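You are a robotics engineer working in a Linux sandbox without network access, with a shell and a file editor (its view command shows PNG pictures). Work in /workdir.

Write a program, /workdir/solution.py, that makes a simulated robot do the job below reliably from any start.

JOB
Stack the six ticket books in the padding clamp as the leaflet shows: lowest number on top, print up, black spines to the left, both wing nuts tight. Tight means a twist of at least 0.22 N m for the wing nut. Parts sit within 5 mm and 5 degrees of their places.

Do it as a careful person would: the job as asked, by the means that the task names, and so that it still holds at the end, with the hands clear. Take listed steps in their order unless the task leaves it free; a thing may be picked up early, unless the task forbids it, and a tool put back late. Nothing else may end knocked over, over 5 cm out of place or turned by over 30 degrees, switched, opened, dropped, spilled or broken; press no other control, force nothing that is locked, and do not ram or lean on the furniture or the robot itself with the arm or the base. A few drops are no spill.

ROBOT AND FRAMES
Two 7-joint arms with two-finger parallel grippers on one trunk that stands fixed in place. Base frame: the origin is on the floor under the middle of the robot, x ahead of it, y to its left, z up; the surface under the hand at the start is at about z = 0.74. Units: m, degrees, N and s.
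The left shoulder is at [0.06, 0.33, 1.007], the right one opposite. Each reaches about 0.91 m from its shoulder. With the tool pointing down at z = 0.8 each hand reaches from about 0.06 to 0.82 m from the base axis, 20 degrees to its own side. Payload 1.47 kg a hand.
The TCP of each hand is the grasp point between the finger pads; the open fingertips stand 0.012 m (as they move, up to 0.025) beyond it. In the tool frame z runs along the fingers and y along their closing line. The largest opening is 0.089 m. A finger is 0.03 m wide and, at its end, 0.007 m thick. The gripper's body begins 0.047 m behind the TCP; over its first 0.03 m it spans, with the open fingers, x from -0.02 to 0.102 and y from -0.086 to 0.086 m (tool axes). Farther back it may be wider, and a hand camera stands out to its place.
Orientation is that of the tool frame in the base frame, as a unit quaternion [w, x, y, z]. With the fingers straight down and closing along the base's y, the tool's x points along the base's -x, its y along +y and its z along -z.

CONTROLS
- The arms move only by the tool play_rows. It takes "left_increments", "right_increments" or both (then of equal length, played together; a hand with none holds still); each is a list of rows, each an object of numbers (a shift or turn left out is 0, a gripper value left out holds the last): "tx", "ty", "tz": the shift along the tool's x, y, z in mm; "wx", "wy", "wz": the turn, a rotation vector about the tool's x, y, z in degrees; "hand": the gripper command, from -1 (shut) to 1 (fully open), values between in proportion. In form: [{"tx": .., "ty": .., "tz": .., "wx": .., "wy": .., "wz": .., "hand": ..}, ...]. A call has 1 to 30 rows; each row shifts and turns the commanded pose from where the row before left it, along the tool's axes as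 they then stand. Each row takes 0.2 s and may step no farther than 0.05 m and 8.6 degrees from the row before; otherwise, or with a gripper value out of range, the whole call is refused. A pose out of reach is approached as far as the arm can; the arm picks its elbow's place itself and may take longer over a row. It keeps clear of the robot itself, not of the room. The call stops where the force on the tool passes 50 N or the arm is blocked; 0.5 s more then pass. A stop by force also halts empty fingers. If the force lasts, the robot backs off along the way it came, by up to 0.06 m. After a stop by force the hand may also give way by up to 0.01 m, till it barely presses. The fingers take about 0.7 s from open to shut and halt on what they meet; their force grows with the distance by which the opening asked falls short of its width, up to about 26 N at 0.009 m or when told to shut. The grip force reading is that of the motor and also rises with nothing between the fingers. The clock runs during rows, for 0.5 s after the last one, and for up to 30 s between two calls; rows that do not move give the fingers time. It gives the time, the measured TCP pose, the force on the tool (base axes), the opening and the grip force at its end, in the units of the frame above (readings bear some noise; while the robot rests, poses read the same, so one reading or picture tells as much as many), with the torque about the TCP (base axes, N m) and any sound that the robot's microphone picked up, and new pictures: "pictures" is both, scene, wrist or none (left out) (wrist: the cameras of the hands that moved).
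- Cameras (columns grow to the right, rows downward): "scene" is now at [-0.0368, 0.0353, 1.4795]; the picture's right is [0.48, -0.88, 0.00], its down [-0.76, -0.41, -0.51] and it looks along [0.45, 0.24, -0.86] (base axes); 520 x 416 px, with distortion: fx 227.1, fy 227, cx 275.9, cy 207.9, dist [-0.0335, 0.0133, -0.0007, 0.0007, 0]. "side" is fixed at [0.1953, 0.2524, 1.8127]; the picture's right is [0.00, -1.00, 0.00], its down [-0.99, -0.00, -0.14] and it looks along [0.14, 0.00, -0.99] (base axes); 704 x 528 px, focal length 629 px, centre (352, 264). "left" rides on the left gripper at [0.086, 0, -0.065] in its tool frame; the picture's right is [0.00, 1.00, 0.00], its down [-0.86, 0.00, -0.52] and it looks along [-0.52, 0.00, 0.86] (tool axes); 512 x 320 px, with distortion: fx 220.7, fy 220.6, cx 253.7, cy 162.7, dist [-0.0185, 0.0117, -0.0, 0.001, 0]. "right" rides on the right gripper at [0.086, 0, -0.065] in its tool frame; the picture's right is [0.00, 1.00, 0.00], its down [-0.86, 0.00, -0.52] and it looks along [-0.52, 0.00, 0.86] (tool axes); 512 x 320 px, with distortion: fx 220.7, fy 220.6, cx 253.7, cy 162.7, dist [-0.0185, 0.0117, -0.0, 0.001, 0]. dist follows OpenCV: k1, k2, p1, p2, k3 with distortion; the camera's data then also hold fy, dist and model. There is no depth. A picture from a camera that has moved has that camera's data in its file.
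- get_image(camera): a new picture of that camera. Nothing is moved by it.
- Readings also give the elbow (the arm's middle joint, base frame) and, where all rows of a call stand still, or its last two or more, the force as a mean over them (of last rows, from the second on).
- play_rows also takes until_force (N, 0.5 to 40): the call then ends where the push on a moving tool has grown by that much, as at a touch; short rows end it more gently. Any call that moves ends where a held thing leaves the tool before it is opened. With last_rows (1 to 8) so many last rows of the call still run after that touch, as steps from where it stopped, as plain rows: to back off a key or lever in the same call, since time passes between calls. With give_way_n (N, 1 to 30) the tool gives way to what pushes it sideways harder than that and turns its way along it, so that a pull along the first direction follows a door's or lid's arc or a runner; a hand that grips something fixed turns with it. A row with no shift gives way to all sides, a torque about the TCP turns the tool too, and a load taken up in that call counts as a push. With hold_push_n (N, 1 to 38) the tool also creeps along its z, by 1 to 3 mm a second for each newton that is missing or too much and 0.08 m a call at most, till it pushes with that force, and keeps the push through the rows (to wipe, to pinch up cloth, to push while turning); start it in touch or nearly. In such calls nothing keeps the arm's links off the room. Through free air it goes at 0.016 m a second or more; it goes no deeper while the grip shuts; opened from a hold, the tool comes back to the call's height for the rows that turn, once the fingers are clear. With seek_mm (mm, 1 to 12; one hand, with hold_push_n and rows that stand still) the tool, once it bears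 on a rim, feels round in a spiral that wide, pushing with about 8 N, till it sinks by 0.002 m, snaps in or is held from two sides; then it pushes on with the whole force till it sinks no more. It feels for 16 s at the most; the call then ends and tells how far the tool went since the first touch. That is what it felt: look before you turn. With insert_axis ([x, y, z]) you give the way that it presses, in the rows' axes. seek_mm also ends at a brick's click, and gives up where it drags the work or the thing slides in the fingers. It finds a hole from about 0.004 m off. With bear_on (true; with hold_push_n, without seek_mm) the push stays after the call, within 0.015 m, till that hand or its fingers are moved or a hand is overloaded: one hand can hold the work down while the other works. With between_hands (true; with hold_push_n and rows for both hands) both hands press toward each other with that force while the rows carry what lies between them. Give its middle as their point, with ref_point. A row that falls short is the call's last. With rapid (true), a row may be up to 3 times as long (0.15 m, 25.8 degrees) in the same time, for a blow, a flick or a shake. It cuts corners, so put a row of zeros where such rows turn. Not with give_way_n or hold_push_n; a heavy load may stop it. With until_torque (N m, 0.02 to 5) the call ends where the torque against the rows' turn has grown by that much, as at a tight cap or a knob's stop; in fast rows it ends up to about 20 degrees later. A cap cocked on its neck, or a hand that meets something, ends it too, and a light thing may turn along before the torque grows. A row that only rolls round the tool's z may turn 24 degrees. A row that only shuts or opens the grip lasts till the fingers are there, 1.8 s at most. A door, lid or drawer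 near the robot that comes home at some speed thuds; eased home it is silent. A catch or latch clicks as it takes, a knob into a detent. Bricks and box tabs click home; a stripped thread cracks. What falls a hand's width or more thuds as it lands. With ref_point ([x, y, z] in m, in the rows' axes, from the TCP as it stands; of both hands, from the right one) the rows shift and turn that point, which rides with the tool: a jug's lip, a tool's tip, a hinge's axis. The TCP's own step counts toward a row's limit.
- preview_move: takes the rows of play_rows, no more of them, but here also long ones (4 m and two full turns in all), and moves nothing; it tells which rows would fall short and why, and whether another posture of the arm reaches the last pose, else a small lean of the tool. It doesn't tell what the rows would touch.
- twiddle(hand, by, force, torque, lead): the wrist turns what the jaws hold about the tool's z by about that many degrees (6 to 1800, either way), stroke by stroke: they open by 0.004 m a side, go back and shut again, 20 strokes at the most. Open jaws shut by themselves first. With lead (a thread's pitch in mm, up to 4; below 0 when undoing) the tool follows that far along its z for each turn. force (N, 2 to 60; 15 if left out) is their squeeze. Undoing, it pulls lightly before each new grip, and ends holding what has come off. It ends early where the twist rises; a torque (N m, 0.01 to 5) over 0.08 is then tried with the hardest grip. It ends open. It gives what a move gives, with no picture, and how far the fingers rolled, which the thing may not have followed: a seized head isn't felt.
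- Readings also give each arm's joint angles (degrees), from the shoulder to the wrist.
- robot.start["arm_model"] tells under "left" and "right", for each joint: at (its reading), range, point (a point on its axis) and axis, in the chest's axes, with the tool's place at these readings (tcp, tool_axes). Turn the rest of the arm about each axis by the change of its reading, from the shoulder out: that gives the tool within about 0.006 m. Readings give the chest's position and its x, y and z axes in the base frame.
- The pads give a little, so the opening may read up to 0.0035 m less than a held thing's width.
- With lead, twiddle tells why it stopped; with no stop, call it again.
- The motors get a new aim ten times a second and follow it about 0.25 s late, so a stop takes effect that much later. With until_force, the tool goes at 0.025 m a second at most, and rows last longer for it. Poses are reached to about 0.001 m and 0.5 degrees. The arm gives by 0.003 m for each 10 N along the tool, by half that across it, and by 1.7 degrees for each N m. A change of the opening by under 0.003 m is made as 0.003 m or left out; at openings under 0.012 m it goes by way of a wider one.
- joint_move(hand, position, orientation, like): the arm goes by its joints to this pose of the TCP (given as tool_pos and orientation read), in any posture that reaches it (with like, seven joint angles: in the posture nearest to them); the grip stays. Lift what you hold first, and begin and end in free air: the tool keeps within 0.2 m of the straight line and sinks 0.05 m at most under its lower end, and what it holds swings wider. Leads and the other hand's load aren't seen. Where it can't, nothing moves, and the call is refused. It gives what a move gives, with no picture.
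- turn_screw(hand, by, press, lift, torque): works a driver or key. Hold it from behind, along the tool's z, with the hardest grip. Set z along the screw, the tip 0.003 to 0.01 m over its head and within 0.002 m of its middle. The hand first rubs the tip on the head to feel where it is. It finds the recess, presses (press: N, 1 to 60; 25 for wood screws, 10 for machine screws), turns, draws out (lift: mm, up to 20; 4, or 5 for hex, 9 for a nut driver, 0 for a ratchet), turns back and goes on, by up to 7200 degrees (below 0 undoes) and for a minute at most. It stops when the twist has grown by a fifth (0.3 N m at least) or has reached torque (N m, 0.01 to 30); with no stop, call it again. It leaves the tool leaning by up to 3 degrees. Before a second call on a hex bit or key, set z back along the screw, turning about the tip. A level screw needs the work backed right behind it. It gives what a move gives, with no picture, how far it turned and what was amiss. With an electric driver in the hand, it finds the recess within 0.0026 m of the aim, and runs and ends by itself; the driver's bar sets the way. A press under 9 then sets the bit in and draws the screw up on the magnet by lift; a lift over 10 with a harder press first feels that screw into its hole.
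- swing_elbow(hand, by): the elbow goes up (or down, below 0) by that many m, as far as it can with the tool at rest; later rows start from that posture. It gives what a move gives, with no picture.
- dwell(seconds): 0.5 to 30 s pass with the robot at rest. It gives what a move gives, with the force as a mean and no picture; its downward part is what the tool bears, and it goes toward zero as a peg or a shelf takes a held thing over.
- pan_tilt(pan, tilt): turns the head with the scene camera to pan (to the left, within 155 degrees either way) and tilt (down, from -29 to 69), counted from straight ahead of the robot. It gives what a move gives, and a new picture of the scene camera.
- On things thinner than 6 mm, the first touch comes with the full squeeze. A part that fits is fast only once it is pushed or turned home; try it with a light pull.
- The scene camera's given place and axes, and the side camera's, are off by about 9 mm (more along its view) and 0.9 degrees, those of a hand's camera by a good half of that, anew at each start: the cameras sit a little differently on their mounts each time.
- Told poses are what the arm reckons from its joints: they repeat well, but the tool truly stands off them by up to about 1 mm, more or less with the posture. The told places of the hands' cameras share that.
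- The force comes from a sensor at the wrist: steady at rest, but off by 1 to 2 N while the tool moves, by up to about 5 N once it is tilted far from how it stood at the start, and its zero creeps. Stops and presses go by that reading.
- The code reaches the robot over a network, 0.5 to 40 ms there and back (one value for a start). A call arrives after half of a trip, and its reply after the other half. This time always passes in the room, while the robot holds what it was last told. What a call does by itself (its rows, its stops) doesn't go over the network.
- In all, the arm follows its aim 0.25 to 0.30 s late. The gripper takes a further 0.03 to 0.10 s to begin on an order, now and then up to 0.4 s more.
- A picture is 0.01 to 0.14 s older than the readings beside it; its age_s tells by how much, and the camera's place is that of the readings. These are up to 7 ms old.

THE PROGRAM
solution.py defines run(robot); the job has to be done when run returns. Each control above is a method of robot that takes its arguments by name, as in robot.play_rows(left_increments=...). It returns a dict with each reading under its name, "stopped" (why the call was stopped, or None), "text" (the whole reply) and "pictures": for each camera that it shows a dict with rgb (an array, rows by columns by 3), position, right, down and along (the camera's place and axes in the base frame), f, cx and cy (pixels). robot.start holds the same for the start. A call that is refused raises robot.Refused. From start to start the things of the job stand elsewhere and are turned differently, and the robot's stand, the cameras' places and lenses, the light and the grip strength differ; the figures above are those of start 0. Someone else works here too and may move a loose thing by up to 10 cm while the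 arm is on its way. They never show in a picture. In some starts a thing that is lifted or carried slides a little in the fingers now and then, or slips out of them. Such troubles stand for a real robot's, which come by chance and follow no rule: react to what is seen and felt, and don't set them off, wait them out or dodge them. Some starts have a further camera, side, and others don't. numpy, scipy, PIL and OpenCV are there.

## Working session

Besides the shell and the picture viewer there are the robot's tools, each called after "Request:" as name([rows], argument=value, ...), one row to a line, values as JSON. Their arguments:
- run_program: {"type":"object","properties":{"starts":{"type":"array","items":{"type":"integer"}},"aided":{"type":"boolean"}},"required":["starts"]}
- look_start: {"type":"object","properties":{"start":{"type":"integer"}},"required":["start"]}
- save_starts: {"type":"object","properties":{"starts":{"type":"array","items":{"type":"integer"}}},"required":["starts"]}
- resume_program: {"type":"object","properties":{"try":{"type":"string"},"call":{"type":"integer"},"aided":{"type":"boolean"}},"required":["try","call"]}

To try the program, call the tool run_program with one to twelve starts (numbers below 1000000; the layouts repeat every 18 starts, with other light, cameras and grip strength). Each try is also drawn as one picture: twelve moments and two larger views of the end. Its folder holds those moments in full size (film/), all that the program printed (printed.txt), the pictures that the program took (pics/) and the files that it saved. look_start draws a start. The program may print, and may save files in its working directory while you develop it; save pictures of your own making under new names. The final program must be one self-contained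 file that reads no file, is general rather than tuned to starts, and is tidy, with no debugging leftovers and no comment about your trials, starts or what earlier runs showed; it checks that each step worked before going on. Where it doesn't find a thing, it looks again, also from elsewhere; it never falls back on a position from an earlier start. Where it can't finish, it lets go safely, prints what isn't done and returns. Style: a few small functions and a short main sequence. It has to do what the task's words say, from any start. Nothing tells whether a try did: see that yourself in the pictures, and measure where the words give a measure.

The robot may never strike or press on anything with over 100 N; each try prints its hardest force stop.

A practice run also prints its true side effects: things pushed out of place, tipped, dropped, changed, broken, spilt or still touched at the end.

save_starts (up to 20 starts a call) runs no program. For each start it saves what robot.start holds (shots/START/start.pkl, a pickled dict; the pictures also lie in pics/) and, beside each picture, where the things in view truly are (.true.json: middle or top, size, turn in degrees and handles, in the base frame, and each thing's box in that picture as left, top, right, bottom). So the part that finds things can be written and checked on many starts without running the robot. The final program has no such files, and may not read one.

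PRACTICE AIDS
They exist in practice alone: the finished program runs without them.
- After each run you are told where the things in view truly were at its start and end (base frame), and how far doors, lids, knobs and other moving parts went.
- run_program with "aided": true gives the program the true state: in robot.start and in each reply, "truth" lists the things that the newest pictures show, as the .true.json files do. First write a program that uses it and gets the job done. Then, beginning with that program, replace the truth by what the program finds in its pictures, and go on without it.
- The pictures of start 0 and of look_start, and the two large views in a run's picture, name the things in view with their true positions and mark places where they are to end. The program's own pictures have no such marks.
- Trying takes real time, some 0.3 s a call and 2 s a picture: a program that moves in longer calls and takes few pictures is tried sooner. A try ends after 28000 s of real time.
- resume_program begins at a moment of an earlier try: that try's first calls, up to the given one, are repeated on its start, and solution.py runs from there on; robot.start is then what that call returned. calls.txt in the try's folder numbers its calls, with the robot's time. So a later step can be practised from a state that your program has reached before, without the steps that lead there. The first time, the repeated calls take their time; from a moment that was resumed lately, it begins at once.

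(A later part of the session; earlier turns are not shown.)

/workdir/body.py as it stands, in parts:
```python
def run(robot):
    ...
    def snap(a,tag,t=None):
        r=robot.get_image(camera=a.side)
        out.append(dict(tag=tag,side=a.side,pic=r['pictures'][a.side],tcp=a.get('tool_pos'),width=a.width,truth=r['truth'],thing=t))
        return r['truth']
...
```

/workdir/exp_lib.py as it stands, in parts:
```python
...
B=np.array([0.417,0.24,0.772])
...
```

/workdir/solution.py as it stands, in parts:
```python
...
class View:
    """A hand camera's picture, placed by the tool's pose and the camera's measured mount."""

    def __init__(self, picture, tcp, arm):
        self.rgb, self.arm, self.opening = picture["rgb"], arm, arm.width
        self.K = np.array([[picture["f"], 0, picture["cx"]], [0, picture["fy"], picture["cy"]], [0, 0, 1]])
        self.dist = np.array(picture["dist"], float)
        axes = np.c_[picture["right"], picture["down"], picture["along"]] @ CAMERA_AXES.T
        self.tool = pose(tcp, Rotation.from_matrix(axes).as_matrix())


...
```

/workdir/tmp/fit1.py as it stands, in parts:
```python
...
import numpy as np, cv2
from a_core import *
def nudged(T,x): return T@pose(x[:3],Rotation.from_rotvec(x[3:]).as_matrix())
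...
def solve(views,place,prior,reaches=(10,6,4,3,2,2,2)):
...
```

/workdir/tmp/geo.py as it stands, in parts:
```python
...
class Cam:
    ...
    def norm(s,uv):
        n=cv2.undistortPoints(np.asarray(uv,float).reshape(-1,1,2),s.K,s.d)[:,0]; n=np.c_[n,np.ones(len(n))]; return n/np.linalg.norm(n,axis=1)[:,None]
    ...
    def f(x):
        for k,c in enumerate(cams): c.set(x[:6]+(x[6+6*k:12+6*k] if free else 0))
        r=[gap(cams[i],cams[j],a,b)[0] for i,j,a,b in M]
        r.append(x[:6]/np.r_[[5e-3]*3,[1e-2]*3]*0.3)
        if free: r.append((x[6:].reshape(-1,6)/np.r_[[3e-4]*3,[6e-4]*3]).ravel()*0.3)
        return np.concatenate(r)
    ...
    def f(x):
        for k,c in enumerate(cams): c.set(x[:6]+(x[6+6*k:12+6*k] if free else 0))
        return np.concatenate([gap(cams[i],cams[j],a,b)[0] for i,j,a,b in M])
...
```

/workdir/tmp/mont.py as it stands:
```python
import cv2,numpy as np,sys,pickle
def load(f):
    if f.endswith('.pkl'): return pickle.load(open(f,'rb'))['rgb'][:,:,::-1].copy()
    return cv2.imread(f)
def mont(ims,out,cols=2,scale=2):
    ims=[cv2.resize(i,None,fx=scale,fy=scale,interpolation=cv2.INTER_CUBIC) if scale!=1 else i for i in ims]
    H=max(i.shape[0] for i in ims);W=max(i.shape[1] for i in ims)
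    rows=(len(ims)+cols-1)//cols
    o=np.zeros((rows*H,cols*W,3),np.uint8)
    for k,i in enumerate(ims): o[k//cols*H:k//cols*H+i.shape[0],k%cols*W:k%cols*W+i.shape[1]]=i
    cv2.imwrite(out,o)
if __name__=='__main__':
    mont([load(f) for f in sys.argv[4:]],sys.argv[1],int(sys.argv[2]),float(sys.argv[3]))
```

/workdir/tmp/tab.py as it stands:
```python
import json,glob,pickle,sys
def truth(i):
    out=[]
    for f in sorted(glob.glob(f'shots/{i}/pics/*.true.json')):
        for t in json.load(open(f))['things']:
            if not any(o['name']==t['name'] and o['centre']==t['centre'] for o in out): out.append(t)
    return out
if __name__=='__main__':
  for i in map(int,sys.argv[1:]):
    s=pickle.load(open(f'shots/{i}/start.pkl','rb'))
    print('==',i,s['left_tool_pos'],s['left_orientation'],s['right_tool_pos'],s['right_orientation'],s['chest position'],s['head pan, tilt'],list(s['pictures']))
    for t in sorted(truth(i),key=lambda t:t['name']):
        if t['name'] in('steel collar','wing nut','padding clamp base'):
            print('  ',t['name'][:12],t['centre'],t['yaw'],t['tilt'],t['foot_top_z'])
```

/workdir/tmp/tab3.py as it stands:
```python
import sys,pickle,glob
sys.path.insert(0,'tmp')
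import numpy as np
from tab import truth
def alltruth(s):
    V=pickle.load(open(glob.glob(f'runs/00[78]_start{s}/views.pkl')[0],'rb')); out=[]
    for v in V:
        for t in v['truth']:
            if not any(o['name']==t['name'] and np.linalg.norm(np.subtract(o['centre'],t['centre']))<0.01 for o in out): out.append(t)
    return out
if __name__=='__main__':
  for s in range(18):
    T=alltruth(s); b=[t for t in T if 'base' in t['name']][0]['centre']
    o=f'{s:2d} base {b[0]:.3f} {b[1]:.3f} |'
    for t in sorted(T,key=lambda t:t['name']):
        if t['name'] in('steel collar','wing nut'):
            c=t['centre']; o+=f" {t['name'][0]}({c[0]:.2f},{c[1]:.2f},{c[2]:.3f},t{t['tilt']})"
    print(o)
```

```bash
cd /workdir && cp src/a_core.py tmp/old_core.py && sed -i 's/from a_core import/from old_core import/' tmp/fit1.py && cat > src/a_core.py <<'E'
"""Stacks six ticket books in the padding clamp and tightens its wing nuts.

Poses are 4 x 4 matrices in the robot's base frame, in m. A part's own frame has its origin in the middle
of its underside, x across it and y along it (a book's spine is at +y).
"""
import itertools
from collections import namedtuple

import cv2
import numpy as np
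from numpy.linalg import inv, norm
from scipy.spatial.transform import Rotation


class Trouble(Exception):
    """A step didn't work."""


# ---------------------------------------------------------------- geometry

X, Y, UP = np.eye(3)


def turn(axis, degrees):
    return Rotation.from_rotvec(np.multiply(axis, degrees), degrees=True).as_matrix()


def rotvec(R):
    return Rotation.from_matrix(R).as_rotvec(degrees=True)


def wrap(degrees, period=360):
    return (degrees + period / 2) % period - period / 2


def heading(v):
    return np.degrees(np.arctan2(v[1], v[0]))


def unit(v):
    return v / (norm(v, axis=-1, keepdims=True) + 1e-12)


def angle(a, b):
    return np.degrees(np.arccos(np.clip(a @ b, -1, 1)))


def swing(a, b, share=1.0):
    """That share of the shortest rotation that takes the unit vector a to b."""
    return turn(unit(np.cross(a, b)), share * angle(a, b))


def pose(p=(0, 0, 0), R=np.eye(3)):
    T = np.eye(4)
    T[:3, :3], T[:3, 3] = R, p
    return T


def shifted(T, v):
    return pose(T[:3, 3] + v, T[:3, :3])


def nudged(T, change):
    """T after a shift and a turn (in radians) along its own axes."""
    return T @ pose(change[:3], cv2.Rodrigues(change[3:])[0])


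def apply(T, points):
    return np.asarray(points) @ T[:3, :3].T + T[:3, 3]


def distance(A, B):
    return norm(A[:3, 3] - B[:3, 3])


def down(yaw, lean=0):
    """Tool axes: fingers down, the camera's side towards yaw, the fingers leaning that way by lean."""
    return turn(UP, yaw) @ np.diag([1.0, -1.0, -1.0]) @ turn(Y, lean)


def yaw_and_lean(T):
    lean = swing(-UP, T[:3, 2])
    return heading(lean.T @ T[:3, 0]), rotvec(lean)


def box_points(low, high, gap):
    axes = [np.linspace(a, b, int((b - a) / gap) + 2) for a, b in zip(low, high)]
    return np.stack(np.meshgrid(*axes), -1).reshape(-1, 3)


# ---------------------------------------------------------------- the arms

OPEN, REACH, WRIST, TRAVEL_HEIGHT = 0.089, 0.67, 165, 1.0
CAMERA = pose([0.086, 0, -0.065], turn(UP, 90) @ turn(X, -31.15))


def fingertip(opening):
    """How far the fingertips stand beyond the TCP; the fingers swing on links."""
    return np.sqrt(0.055 ** 2 - (opening / 2 - 0.009) ** 2) - 0.0308


def finger(opening):
    """Points that fill the finger on the tool's +y side."""
    tip, face = fingertip(opening), opening / 2
    return np.r_[box_points([-0.015, face, tip - 0.006], [0.015, face + 0.008, tip], 0.008),
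                 box_points([-0.015, face, tip - 0.04], [0.015, face + 0.015, tip - 0.007], 0.012)]


def hand(opening):
    """Points that fill the fingers, their links, the gripper's body, the camera and the wrist."""
    side = np.r_[finger(opening), box_points([-0.015, 0, -0.09], [0.015, opening / 2 + 0.04, -0.035], 0.02)]
    return np.r_[side, side * [1, -1, 1], box_points([0.075, -0.013, -0.095], [0.11, 0.013, -0.058], 0.015),
                 box_points([-0.058, -0.045, -0.3], [0.045, 0.045, -0.078], 0.035)]


def vantage(target, yaw, lean, away):
    """The tool pose from which the camera sees target a little above the picture's middle."""
    camera = pose(R=down(yaw, lean)) @ CAMERA
    return pose(target - apply(camera, [0, -0.1 * away, away]), down(yaw, lean))


class Arm:
    """One arm. It keeps track of the commanded pose, since rows count from there."""

    def __init__(self, robot, side):
        self.robot, self.side, self.reading = robot, side, robot.start
        self.shoulder = np.add(robot.start["chest position"], robot.start["arm_model"][side]["point"][0])
        self.outward = np.sign(self.shoulder[1])
        self.mount, self.aim, self.other, self.parked = CAMERA, self.pose, None, False
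        about = self.bearing(self.aim) + self.outward * self.get("joint angles")[6]
        self.yaw = about + wrap(yaw_and_lean(self.aim)[0] - about)

    def get(self, name):
        return self.reading[f"{self.side}_{name}"]

    @property
    def pose(self):
        return pose(self.get("tool_pos"), Rotation.from_quat(self.get("orientation"), scalar_first=True).as_matrix())

    @property
    def opening(self):
        return self.get("width")

    def bearing(self, T):
        return heading(apply(T, -0.25 * UP) - self.shoulder)

    def stretch(self, T):
        return norm((apply(T, -0.25 * UP) - self.shoulder)[:2])

    def twist(self, T):
        return wrap(yaw_and_lean(T)[0] - self.bearing(T))

    def within_reach(self, T):
        excess = max(0, self.stretch(T) - REACH)
        return shifted(T, -excess * turn(UP, self.bearing(T)) @ X)

    def play(self, rows, **options):
        """Plays the rows; False if they were stopped."""
        for first in range(0, len(rows), 30):
            self.reading = self.robot.play_rows(**{f"{self.side}_increments": rows[first:first + 30]}, **options)
            if self.reading["stopped"]:
                break
        error = inv(self.aim) @ self.pose
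        if self.reading["stopped"] or "hold_push_n" in options:
            self.aim = self.pose
        elif norm(error[:3, 3]) < 0.004:
            self.aim = nudged(self.aim, 0.5 * np.r_[error[:3, 3], np.radians(rotvec(error[:3, :3]))])
        self.yaw += wrap(yaw_and_lean(self.aim)[0] - self.yaw)
        return not self.reading["stopped"]

    def rows_to(self, T, step):
        start, yaw0, lean0 = self.aim[:3, 3], self.yaw, yaw_and_lean(self.aim)[1]
        yaw, lean = self.bearing(T) + self.twist(T), yaw_and_lean(T)[1]
        count = int(max(distance(T, self.aim) / step, (abs(yaw - yaw0) + norm(lean - lean0)) / 8.4)) + 1
        rows = []
        for s in np.arange(1, count + 1) / count:
            self.yaw = yaw0 + s * (yaw - yaw0)
            after = pose(start + s * (T[:3, 3] - start), turn(lean0 + s * (lean - lean0), 1) @ down(self.yaw))
            change = inv(self.aim) @ after
            values = np.r_[change[:3, 3] * 1000, rotvec(change[:3, :3])]
            rows.append(dict(zip(("tx", "ty", "tz", "wx", "wy", "wz"), values.tolist())))
            self.aim = after
        return rows

    def move(self, *poses, step=0.045, opening=None, **options):
        """Goes through the poses; False if the move was stopped."""
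        rows = [row for T in poses for row in self.rows_to(T, step)]
        if opening is not None:
            rows[0]["hand"] = 2 * opening / OPEN - 1
        return self.play(rows + [{}], **options)

    def aloft(self, T):
        return self.within_reach(shifted(T, max(0, TRAVEL_HEIGHT - T[2, 3]) * UP))

    def travel(self, T, opening=None):
        """Goes up, across and down to T, with the other arm out of the way."""
        self.other.park()
        self.parked = False
        if not self.move(self.aloft(self.aim), self.aloft(T), T, opening=opening):
            raise Trouble(f"the {self.side} arm was stopped on its way")

    def park(self):
        if not self.parked:
            self.move(self.aloft(self.aim), pose(self.shoulder + [0.22, 0.19 * self.outward, 0.04], down(0)))
            self.parked = True

    def roll(self, degrees, **options):
        """Turns the tool clockwise about its own axis; False if that was stopped."""
        count, before = int(abs(degrees) / 23) + 1, self.yaw
        self.aim, self.yaw = self.aim @ pose(R=turn(UP, degrees)), self.yaw - degrees
        done = self.play([{"wz": degrees / count}] * count + [{}], **options)
        self.yaw = before - degrees / 2 + wrap(self.yaw - before + degrees / 2)
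        return done

    def grip(self, opening):
        self.play([{"hand": 2 * opening / OPEN - 1}])

    def look(self):
        return View(self.robot.get_image(camera=self.side)["pictures"][self.side], self)
E
cat > src/b_vision.py <<'E'


# ---------------------------------------------------------------- pictures

CELL = 0.003
GRID = np.stack(np.meshgrid(np.arange(0.1, 0.9, CELL), np.arange(-0.7, 0.9, CELL), [0.0], indexing="ij"), -1)[:, :, 0]


def sample(image, pixels, method=cv2.INTER_CUBIC):
    return cv2.remap(image, pixels.astype(np.float32), None, method)


class View:
    """A hand camera's picture, placed by the tool's pose and the camera's measured mount."""

    def __init__(self, picture, arm):
        self.image = cv2.GaussianBlur(picture["rgb"].astype(np.float32), (0, 0), 0.7)
        self.focal, self.centre = np.array([picture["f"], picture["fy"]]), np.array([picture["cx"], picture["cy"]])
        self.distortion = picture["dist"]
        axes = np.c_[picture["right"], picture["down"], picture["along"]] @ CAMERA[:3, :3].T
        self.tool = pose(arm.get("tool_pos"), Rotation.from_matrix(axes).as_matrix())
        self.camera = self.tool @ arm.mount
        self.free = np.pad(np.ones(np.subtract(self.image.shape[:2], 8), np.uint8), 4)
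        for side in (1, -1):
            self.hide(apply(self.tool, finger(arm.opening) * [1, side, 1]))
            self.hide(apply(self.tool, (finger(arm.opening) + [0, 0.012, -0.025]) * [1, side, 1]))

    def pixels(self, local):
        """Where points, given in the camera's frame, show in the picture."""
        k1, k2, p1, p2, _ = self.distortion
        xy = local[..., :2] / np.maximum(local[..., 2:], 1e-3)
        r2 = np.minimum((xy ** 2).sum(-1, keepdims=True), 4)
        gain = 1 + k1 * r2 + k2 * r2 ** 2 + 2 * (xy @ [p2, p1])[..., None]
        return (xy * gain + r2 * [p2, p1]) * self.focal + self.centre

    def project(self, points):
        return self.pixels(apply(inv(self.camera), points))

    def hide(self, points):
        """Leaves out the part of the picture that a body with these points covers."""
        cv2.fillConvexPoly(self.free, cv2.convexHull(self.project(points).clip(-3000, 3000).astype(np.int32)), 0)

    def tints(self, points):
        """Two colour ratios and the brightness, as logarithms, at rows of points; zero where they are hidden."""
        pixels = self.project(points)
        red, green, blue = np.moveaxis(np.log(sample(self.image, pixels).clip(0) + 10), -1, 0)
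        seen = sample(self.free, pixels, cv2.INTER_NEAREST)[..., None]
        return np.stack([red - green, green - blue, 0.3 * green], -1) * seen

    def find_edges(self, edges, local, reach):
        """The edges that show with the model at local, where the picture has them, their normals and weights."""
        points = apply(local, edges[:, 0])
        facing = np.einsum("nkj,nj->nk", edges[:, 2:] @ local[:3, :3].T, points) < 0
        pixels = self.pixels(points)
        shown = facing.all(1) & (sample(self.free, pixels[None], cv2.INTER_NEAREST)[0] > 0)
        if not shown.any():
            return np.zeros((0, 3)), np.zeros((0, 2)), np.zeros((0, 2)), np.zeros(0)
        edges, pixels = edges[shown], pixels[shown]
        normals = unit(self.pixels(apply(local, edges[:, 0] + 1e-4 * edges[:, 1])) - pixels)[:, ::-1] * [1, -1]
        steps = np.arange(-reach - 1, reach + 1.1, 0.5)
        profile = sample(self.image, pixels[:, None] + steps[:, None] * normals[:, None])
        slope = norm(profile[:, 2:] - profile[:, :-2], axis=2)
        before, middle, after, steps = slope[:, :-2], slope[:, 1:-1], slope[:, 2:], steps[2:-2]
        peaks = middle * (middle > before) * (middle >= after)
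        best = np.arange(len(peaks)), np.argmax(np.sqrt(peaks) * np.exp(-(steps / reach) ** 2), 1)
        offset = steps[best[1]] + 0.25 * ((before - after) / np.minimum(before + after - 2 * middle, -1e-6))[best]
        return edges[:, 0], pixels + offset[:, None] * normals, normals, np.minimum(peaks[best] / 10, 1) ** 2


def align(views, edges, locate, spread, reaches):
    """Fits the values that locate turns into the model's pose in each camera. Gives them and the share that fits."""
    def misses(values):
        return np.concatenate([((view.pixels(apply(local, points)) - pixels) * normals).sum(1)
                               for view, local, (points, pixels, normals, _) in zip(views, locate(values), found)])

    values = np.zeros(len(spread))
    for reach in reaches:
        found = [view.find_edges(edges, local, reach) for view, local in zip(views, locate(values))]
        weights, miss = np.concatenate([f[3] for f in found]), misses(values)
        slopes = np.stack([misses(values + 1e-3 * change) - miss for change in np.diag(spread)], 1) * 1e3
        step = np.zeros(len(spread))
        for _ in range(4):
            weighted = slopes.T * weights / (1 + ((miss + slopes @ step) / (reach / 4)) ** 2)
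            step = -np.linalg.solve(weighted @ slopes + np.eye(len(spread)), weighted @ miss + values / spread)
        values = values + step * spread
    return values, (weights * np.exp(-misses(values) ** 2)).sum() / max(len(weights), 30)


def fit(views, edges, T, spread, reaches=(8, 5, 3, 2, 2)):
    """The pose near T at which the edges match the views, and the share of them that do."""
    cameras = [inv(view.camera) for view in views]
    values, score = align(views, edges, lambda v: [c @ nudged(T, v) for c in cameras], np.array(spread), reaches)
    return nudged(T, values), score


def plan(view, height):
    """The scene from above, as if all of it lay at that height, in tints relative to the mat's."""
    tints, mat = view.tints(GRID + height * UP), np.array([0.03, 0.13, 1.49])
    for radius in (0.14, 0.1, 0.06):
        near = norm(tints - mat, axis=-1) < radius
        mat = np.median(tints[near], axis=0) if near.any() else mat
    return (tints - mat).astype(np.float32)


def painted(tints, colour):
    """Where, of all known colours, this one is the nearest."""
    gaps = {name: norm(tints - tint, axis=-1) for name, tint in TINTS.items()}
    return (gaps[colour] <= np.minimum(np.min(list(gaps.values()), axis=0), 0.16)).astype(np.uint8)


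def best_rectangle(mask, size):
    """The pose on the grid of the rectangle that best fills the mask, with none of it around, and how well."""
    steps = CELL * np.arange(-int(size[1] / 2 / CELL) - 8, int(size[1] / 2 / CELL) + 9)
    offsets = np.stack(np.meshgrid(steps, steps, [0.0], indexing="ij"), -1)[:, :, 0]
    results = []
    for yaw in range(-90, 90, 5):
        outside = (np.abs(offsets @ turn(UP, yaw))[..., :2] - np.divide(size[:2], 2)).max(-1)
        inner, border = outside < 0, (outside > 0.003) & (outside < 0.012)
        scores = cv2.filter2D(mask, cv2.CV_32F, inner / inner.sum() - border / border.sum())
        results.append((scores.max(), yaw, scores.argmax()))
    score, yaw, index = max(results)
    return pose(GRID.reshape(-1, 3)[index], turn(UP, yaw)), score


# ---------------------------------------------------------------- the parts

def rectangle(x, y):
    return np.array([[x, y], [-x, y], [-x, -y], [x, -y]]) / 2


def circle(diameter):
    angles = np.radians(np.arange(0, 360, 15))
    return np.c_[np.cos(angles), np.sin(angles)] * diameter / 2 * 1.008


def edge(a, b, faces, gap):
    """Samples of the edge from a to b: place, direction and two normals that must face the camera."""
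    count = max(1, round(norm(b - a) / gap))
    return [[a + (b - a) * (k + 0.5) / count, unit(b - a), *faces] for k in range(count)]


def sides(polygon, z):
    corners = np.c_[polygon, np.full(len(polygon), z)]
    return zip(corners, np.roll(corners, -1, axis=0))


def mark(polygon, z, facing=UP, gap=0.003):
    """The edges of a hole or a print in a flat face."""
    return np.array([s for a, b in sides(polygon, z) for s in edge(a, b, (facing, facing), gap)])


def prism(polygon, low, high, gap=0.003):
    """The edges of an upright prism over an anticlockwise polygon."""
    samples = [*mark(polygon, high, UP, gap), *mark(polygon, low, -UP, gap)]
    normals = [unit(np.cross(b - a, UP)) for a, b in sides(polygon, low)]
    for (a, b), normal, before in zip(sides(polygon, low), normals, np.roll(normals, 1, axis=0)):
        rise = (high - low) * UP
        samples += edge(a, b, (UP, normal), gap) + edge(a + rise, b + rise, (-UP, normal), gap)
        samples += edge(a, a + rise, (normal, -before), gap) + edge(a, a + rise, (-normal, before), gap)
    return np.array(samples)


def ring(diameter, bore, height):
    return np.r_[prism(circle(diameter), 0, height), mark(circle(bore), height), mark(circle(bore), 0, -UP)]


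def placed(T, edges):
    return np.concatenate([apply(T, edges[:, :1]), edges[:, 1:] @ T[:3, :3].T], axis=1)
E
cat > src/c_parts.py <<'E'


TINTS = {"mat": (0, 0, 0), "wood": (0.21, 0.2, -0.08), "black": (0, -0.05, -0.3), "base": (-0.17, 0.1, 0.02),
         "tan": (0.12, 0.22, 0.09), "red": (0.7, 0.04, -0.11), "orange": (0.28, 0.37, 0.03),
         "blue": (-0.12, -0.19, 0.08), "green": (-0.14, 0.16, 0.1), "pink": (0.23, -0.12, 0.05),
         "yellow": (0.06, 0.42, 0.09), "white": (0.02, -0.07, 0.12)}
PLATE, ROD_TOP, ROD_Y, SOCKET = 0.022, 0.173, 0.108, np.array([0.028, 0.0725])

Kind = namedtuple("Kind", "name colour size edges")
BASE = Kind("clamp's base", "base", (0.104, 0.256, PLATE), np.concatenate(
    [prism(rectangle(0.104, 0.256), 0, PLATE)]
    + [mark(rectangle(0.01, 0.01) + SOCKET * [1, side], PLATE) for side in (1, -1)]
    + [mark(circle(0.008) + [0, side * ROD_Y], ROD_TOP) for side in (1, -1)]))
BOARD = Kind("pressing board", "tan", (0.052, 0.14, 0.012), prism(rectangle(0.052, 0.14), 0, 0.012))
BOOK_EDGES = np.r_[prism(rectangle(0.052, 0.14), 0, 0.016), mark(rectangle(0.052, 0.014) + [0, 0.063], 0.016)]
BOOKS = [Kind(f"{colour} ticket book", colour, (0.052, 0.14, 0.016), BOOK_EDGES)
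         for colour in ("orange", "blue", "green", "pink", "yellow", "white")]
BAR = Kind("top bar", "red", (0.028, 0.248, 0.012), np.concatenate(
    [prism(rectangle(0.028, 0.248), 0, 0.012)] + [mark(circle(0.01) + [0, side * ROD_Y], 0.012) for side in (1, -1)]))
HOLDER = Kind("guides' holder", "wood", (0.044, 0.14, 0.018), prism(rectangle(0.044, 0.14), 0, 0.018))
E
cat > tmp/dev.py <<'E'
import sys,pickle,glob,types,time
sys.path.insert(0,'/workdir/tmp')
exec(''.join(open(f).read() for f in sorted(glob.glob('/workdir/src/[a-z]_*.py'))))
from tab3 import alltruth
from mont import mont
np.set_printoptions(precision=2,suppress=True,linewidth=200)
def mkview(d,mount=CAMERA):
    return View(d['pic'],types.SimpleNamespace(get=lambda n:d['tcp'],mount=mount,opening=d['width']))
def loadv(pat):
    D=pickle.load(open(sorted(glob.glob('/workdir/runs/'+pat+'/views.pkl'))[-1],'rb')); return [mkview(d,d.get('mount',CAMERA)) for d in D],D
def draw(v,items,scale=1,box=None):
    im=v.image[:,:,::-1].clip(0,255).astype(np.uint8).copy(); o=np.zeros(2)
    if box is not None:
        c=v.project(np.array(box[0])); im=cv2.getRectSubPix(im,(box[1],box[1]),tuple(c.tolist())); o=c-(box[1]-1)/2
    im=cv2.resize(im,None,fx=scale,fy=scale,interpolation=cv2.INTER_CUBIC)
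    for edges,T in items:
        P,q,n,w=v.find_edges(edges,inv(v.camera)@T,2)
        if len(P):
          for p in (v.project(apply(T,P))-o+0.5)*scale-0.5: cv2.circle(im,tuple(np.round(p*16).astype(int).tolist()),10,(255,0,255),-1,cv2.LINE_AA,4)
    return im
def fitshape(views,make,T,spread,shape0,sspread,reaches=(5,3,2,2,2,2)):
    """fits pose and shape parameters; make(p) must keep the sample count"""
    x=np.zeros(6+len(shape0)); sp=np.r_[spread,sspread]; shape0=np.array(shape0,float); E0=make(shape0)
    dE=[(make(shape0+1e-6*e)-E0)/1e-6 for e in np.eye(len(shape0))]
    def model(x): return E0+sum(d*p for d,p in zip(dE,x[6:]))
    for reach in reaches:
        E=model(x); F=[]
        for v in views:
            P,q,n,w=v.find_edges(E,inv(v.camera)@nudged(T,x[:6]),reach); idx=[int(np.argmin(((E[:,0]-p)**2).sum(1))) for p in P]; F.append((idx,q,n,w))
        def res(x): E=model(x); Tn=nudged(T,x[:6]); return np.concatenate([((v.project(apply(Tn,E[i,0]))-q)*n).sum(1) for v,(i,q,n,w) in zip(views,F)])
        W=np.concatenate([f[3] for f in F]); r=res(x); J=np.stack([res(x+1e-3*c)-r for c in np.diag(sp)],1)*1e3; st=0*x
        for _ in range(4):
            A=J.T*W/(1+((r+J@st)/(reach/4))**2); st=-np.linalg.solve(A@J+np.eye(len(x)),A@r+x/sp)
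        x=x+st*sp
    return nudged(T,x[:6]),shape0+x[6:],(W*np.exp(-res(x)**2)).mean()
E
cat > tmp/t5.py <<'E'
from dev import *
def calib(views,T,edges):
    def locate(v): return [inv(view.tool@nudged(CAMERA,v[:6]))@shifted(nudged(T,v[6:12]),v[12+3*k:15+3*k]) for k,view in enumerate(views)]
    sp=np.r_[.004,.004,.007,[.01]*3,.01,.01,1e-5,1e-5,1e-5,.05,[3e-4]*3*len(views)]
    v,s=align(views,edges,locate,sp,(14,10,7,5,3,2,2))
    M=nudged(CAMERA,v[:6])
    for view in views: view.camera=view.tool@M
    return M,nudged(T,v[6:12]),s,v
def mk(p):
    return np.concatenate([prism(rectangle(p[0],p[1]),0,p[2])]+[mark(rectangle(p[3],p[3])+np.array(p[4:6])*[1,s],p[2]) for s in(1,-1)]+[mark(circle(p[6])+[p[9],s*p[7]],p[8]) for s in(1,-1)])
if __name__=='__main__':
  out=[]
  for s in range(18):
    Vs,D=loadv(f'00[78]_start{s}'); b=np.array([t for t in alltruth(s) if 'base' in t['name']][0]['centre']); b[2]=.752
    t=time.time(); tn=plan(Vs[0],.774); T,sc=best_rectangle(painted(tn,'base'),BASE.size); T[2,3]=.752; t1=time.time()-t
    M,T2,s2,v=calib(Vs[:5],T,BASE.edges); M2,T3,s3,v3=calib(Vs[5:],T2,BASE.edges)
    _,p,s4=fitshape(Vs[:5],mk,T2,[.002,.002,1e-5,1e-4,1e-4,.01],[.104,.256,.022,.01,.028,.0725,.008,.108,.173,0],[.002]*10); out.append(p)
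    H,sh=best_rectangle(painted(plan(Vs[0],.77),'wood'),HOLDER.size)
    print(s,f'{sc:.2f} {t1:.1f}s',(T[:2,3]-b[:2])*1e3,'L',v[:3]*1e3,(T2[:2,3]-b[:2])*1e3,f'{s2:.2f}','R',v3[:3]*1e3,(T3[:2,3]-b[:2])*1e3,f'{s3:.2f}','holder',(H[:2,3]-b[:2])*1e3,f'{sh:.2f}')
  print(np.median(out,0)*1e3,np.std(out,0)*1e3)
E
cd tmp && cd .. && time PYTHONPATH=tmp python tmp/t5.py
```

```text
Traceback (most recent call last):
  File "/workdir/tmp/t5.py", line 1, in <module>
    from dev import *
  File "/workdir/tmp/dev.py", line 3, in <module>
    exec(''.join(open(f).read() for f in sorted(glob.glob('/workdir/src/[a-z]_*.py'))))
    ~~~~^^^^^^^^^^^^^^^^^^^^^^^^^^^^^^^^^^^^^^^^^^^^^^^^^^^^^^^^^^^^^^^^^^^^^^^^^^^^^^^
  File "<string>", line 9, in <module>
ModuleNotFoundError: No module named 'cv2'

real	0m0.057s
user	0m0.039s
sys	0m0.012s
```

```bash
cd /workdir && ls && ls src tmp runs && cat src/a_core.py
```

```text
body.py
exp_lib.py
lib0.py
pics
runs
shots
solution.py
src
start0
tmp
runs:
002_start7
003_start7
004_start7
005_start5
006_start5
007_start0
007_start1
007_start10
007_start11
007_start2
007_start3
007_start4
007_start5
007_start6
007_start7
007_start8
007_start9
008_start12
008_start13
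008_start14
008_start15
008_start16
008_start17
009_start5
010_start5
011_start5
012_start5
013_start5
014_start5
015_start5
016_start5
017_start5
018_start5
019_start5
020_start21
020_start22
020_start25
020_start28
020_start29
020_start35

src:
a_core.py
b_vision.py
c_parts.py

tmp:
a.png
b.png
c.png
cal5.pkl
col.py
cr.py
cr2.py
dev.py
fit1.py
gaps.py
geo.py
mont.py
old_core.py
side0.png
side1.png
side2.png
sv.py
t1.py
t2.py
t3.py
t5.py
tab.py
tab2.py
tab3.py
"""Stacks six ticket books in the padding clamp and tightens its wing nuts.

Poses are 4 x 4 matrices in the robot's base frame, in m. A part's own frame has its origin in the middle
of its underside, x across it and y along it (a book's spine is at +y).
"""
import itertools
from collections import namedtuple

import cv2
import numpy as np
from numpy.linalg import inv, norm
from scipy.spatial.transform import Rotation


class Trouble(Exception):
    """A step didn't work."""


# ---------------------------------------------------------------- geometry

X, Y, UP = np.eye(3)


def turn(axis, degrees):
    return Rotation.from_rotvec(np.multiply(axis, degrees), degrees=True).as_matrix()


def rotvec(R):
    return Rotation.from_matrix(R).as_rotvec(degrees=True)


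def wrap(degrees, period=360):
    return (degrees + period / 2) % period - period / 2


def heading(v):
    return np.degrees(np.arctan2(v[1], v[0]))


def unit(v):
    return v / (norm(v, axis=-1, keepdims=True) + 1e-12)


def angle(a, b):
    return np.degrees(np.arccos(np.clip(a @ b, -1, 1)))


def swing(a, b, share=1.0):
    """That share of the shortest rotation that takes the unit vector a to b."""
    return turn(unit(np.cross(a, b)), share * angle(a, b))


def pose(p=(0, 0, 0), R=np.eye(3)):
    T = np.eye(4)
    T[:3, :3], T[:3, 3] = R, p
    return T


def shifted(T, v):
    return pose(T[:3, 3] + v, T[:3, :3])


def nudged(T, change):
    """T after a shift and a turn (in radians) along its own axes."""
    return T @ pose(change[:3], cv2.Rodrigues(change[3:])[0])


def apply(T, points):
    return np.asarray(points) @ T[:3, :3].T + T[:3, 3]


def distance(A, B):
    return norm(A[:3, 3] - B[:3, 3])


def down(yaw, lean=0):
    """Tool axes: fingers down, the camera's side towards yaw, the fingers leaning that way by lean."""
    return turn(UP, yaw) @ np.diag([1.0, -1.0, -1.0]) @ turn(Y, lean)


def yaw_and_lean(T):
    lean = swing(-UP, T[:3, 2])
    return heading(lean.T @ T[:3, 0]), rotvec(lean)


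def box_points(low, high, gap):
    axes = [np.linspace(a, b, int((b - a) / gap) + 2) for a, b in zip(low, high)]
    return np.stack(np.meshgrid(*axes), -1).reshape(-1, 3)


# ---------------------------------------------------------------- the arms

OPEN, REACH, WRIST, TRAVEL_HEIGHT = 0.089, 0.67, 165, 1.0
CAMERA = pose([0.086, 0, -0.065], turn(UP, 90) @ turn(X, -31.15))


def fingertip(opening):
    """How far the fingertips stand beyond the TCP; the fingers swing on links."""
    return np.sqrt(0.055 ** 2 - (opening / 2 - 0.009) ** 2) - 0.0308


def finger(opening):
    """Points that fill the finger on the tool's +y side."""
    tip, face = fingertip(opening), opening / 2
    return np.r_[box_points([-0.015, face, tip - 0.006], [0.015, face + 0.008, tip], 0.008),
                 box_points([-0.015, face, tip - 0.04], [0.015, face + 0.015, tip - 0.007], 0.012)]


def hand(opening):
    """Points that fill the fingers, their links, the gripper's body, the camera and the wrist."""
    side = np.r_[finger(opening), box_points([-0.015, 0, -0.09], [0.015, opening / 2 + 0.04, -0.035], 0.02)]
    return np.r_[side, side * [1, -1, 1], box_points([0.075, -0.013, -0.095], [0.11, 0.013, -0.058], 0.015),
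                 box_points([-0.058, -0.045, -0.3], [0.045, 0.045, -0.078], 0.035)]


def vantage(target, yaw, lean, away):
    """The tool pose from which the camera sees target a little above the picture's middle."""
    camera = pose(R=down(yaw, lean)) @ CAMERA
    return pose(target - apply(camera, [0, -0.1 * away, away]), down(yaw, lean))


class Arm:
    """One arm. It keeps track of the commanded pose, since rows count from there."""

    def __init__(self, robot, side):
        self.robot, self.side, self.reading = robot, side, robot.start
        self.shoulder = np.add(robot.start["chest position"], robot.start["arm_model"][side]["point"][0])
        self.outward = np.sign(self.shoulder[1])
        self.mount, self.aim, self.other, self.parked = CAMERA, self.pose, None, False
        about = self.bearing(self.aim) + self.outward * self.get("joint angles")[6]
        self.yaw = about + wrap(yaw_and_lean(self.aim)[0] - about)

    def get(self, name):
        return self.reading[f"{self.side}_{name}"]

    @property
    def pose(self):
        return pose(self.get("tool_pos"), Rotation.from_quat(self.get("orientation"), scalar_first=True).as_matrix())

    @property
    def opening(self):
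        return self.get("width")

    def bearing(self, T):
        return heading(apply(T, -0.25 * UP) - self.shoulder)

    def stretch(self, T):
        return norm((apply(T, -0.25 * UP) - self.shoulder)[:2])

    def twist(self, T):
        return wrap(yaw_and_lean(T)[0] - self.bearing(T))

    def within_reach(self, T):
        excess = max(0, self.stretch(T) - REACH)
        return shifted(T, -excess * turn(UP, self.bearing(T)) @ X)

    def play(self, rows, **options):
        """Plays the rows; False if they were stopped."""
        for first in range(0, len(rows), 30):
            self.reading = self.robot.play_rows(**{f"{self.side}_increments": rows[first:first + 30]}, **options)
            if self.reading["stopped"]:
                break
        error = inv(self.aim) @ self.pose
        if self.reading["stopped"] or "hold_push_n" in options:
            self.aim = self.pose
        elif norm(error[:3, 3]) < 0.004:
            self.aim = nudged(self.aim, 0.5 * np.r_[error[:3, 3], np.radians(rotvec(error[:3, :3]))])
        self.yaw += wrap(yaw_and_lean(self.aim)[0] - self.yaw)
        return not self.reading["stopped"]

    def rows_to(self, T, step):
        start, yaw0, lean0 = self.aim[:3, 3], self.yaw, yaw_and_lean(self.aim)[1]
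        yaw, lean = self.bearing(T) + self.twist(T), yaw_and_lean(T)[1]
        count = int(max(distance(T, self.aim) / step, (abs(yaw - yaw0) + norm(lean - lean0)) / 8.4)) + 1
        rows = []
        for s in np.arange(1, count + 1) / count:
            self.yaw = yaw0 + s * (yaw - yaw0)
            after = pose(start + s * (T[:3, 3] - start), turn(lean0 + s * (lean - lean0), 1) @ down(self.yaw))
            change = inv(self.aim) @ after
            values = np.r_[change[:3, 3] * 1000, rotvec(change[:3, :3])]
            rows.append(dict(zip(("tx", "ty", "tz", "wx", "wy", "wz"), values.tolist())))
            self.aim = after
        return rows

    def move(self, *poses, step=0.045, opening=None, **options):
        """Goes through the poses; False if the move was stopped."""
        rows = [row for T in poses for row in self.rows_to(T, step)]
        if opening is not None:
            rows[0]["hand"] = 2 * opening / OPEN - 1
        return self.play(rows + [{}], **options)

    def aloft(self, T):
        return self.within_reach(shifted(T, max(0, TRAVEL_HEIGHT - T[2, 3]) * UP))

    def travel(self, T, opening=None):
        """Goes up, across and down to T, with the other arm out of the way."""
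        self.other.park()
        self.parked = False
        if not self.move(self.aloft(self.aim), self.aloft(T), T, opening=opening):
            raise Trouble(f"the {self.side} arm was stopped on its way")

    def park(self):
        if not self.parked:
            self.move(self.aloft(self.aim), pose(self.shoulder + [0.22, 0.19 * self.outward, 0.04], down(0)))
            self.parked = True

    def roll(self, degrees, **options):
        """Turns the tool clockwise about its own axis; False if that was stopped."""
        count, before = int(abs(degrees) / 23) + 1, self.yaw
        self.aim, self.yaw = self.aim @ pose(R=turn(UP, degrees)), self.yaw - degrees
        done = self.play([{"wz": degrees / count}] * count + [{}], **options)
        self.yaw = before - degrees / 2 + wrap(self.yaw - before + degrees / 2)
        return done

    def grip(self, opening):
        self.play([{"hand": 2 * opening / OPEN - 1}])

    def look(self):
        return View(self.robot.get_image(camera=self.side)["pictures"][self.side], self)
```

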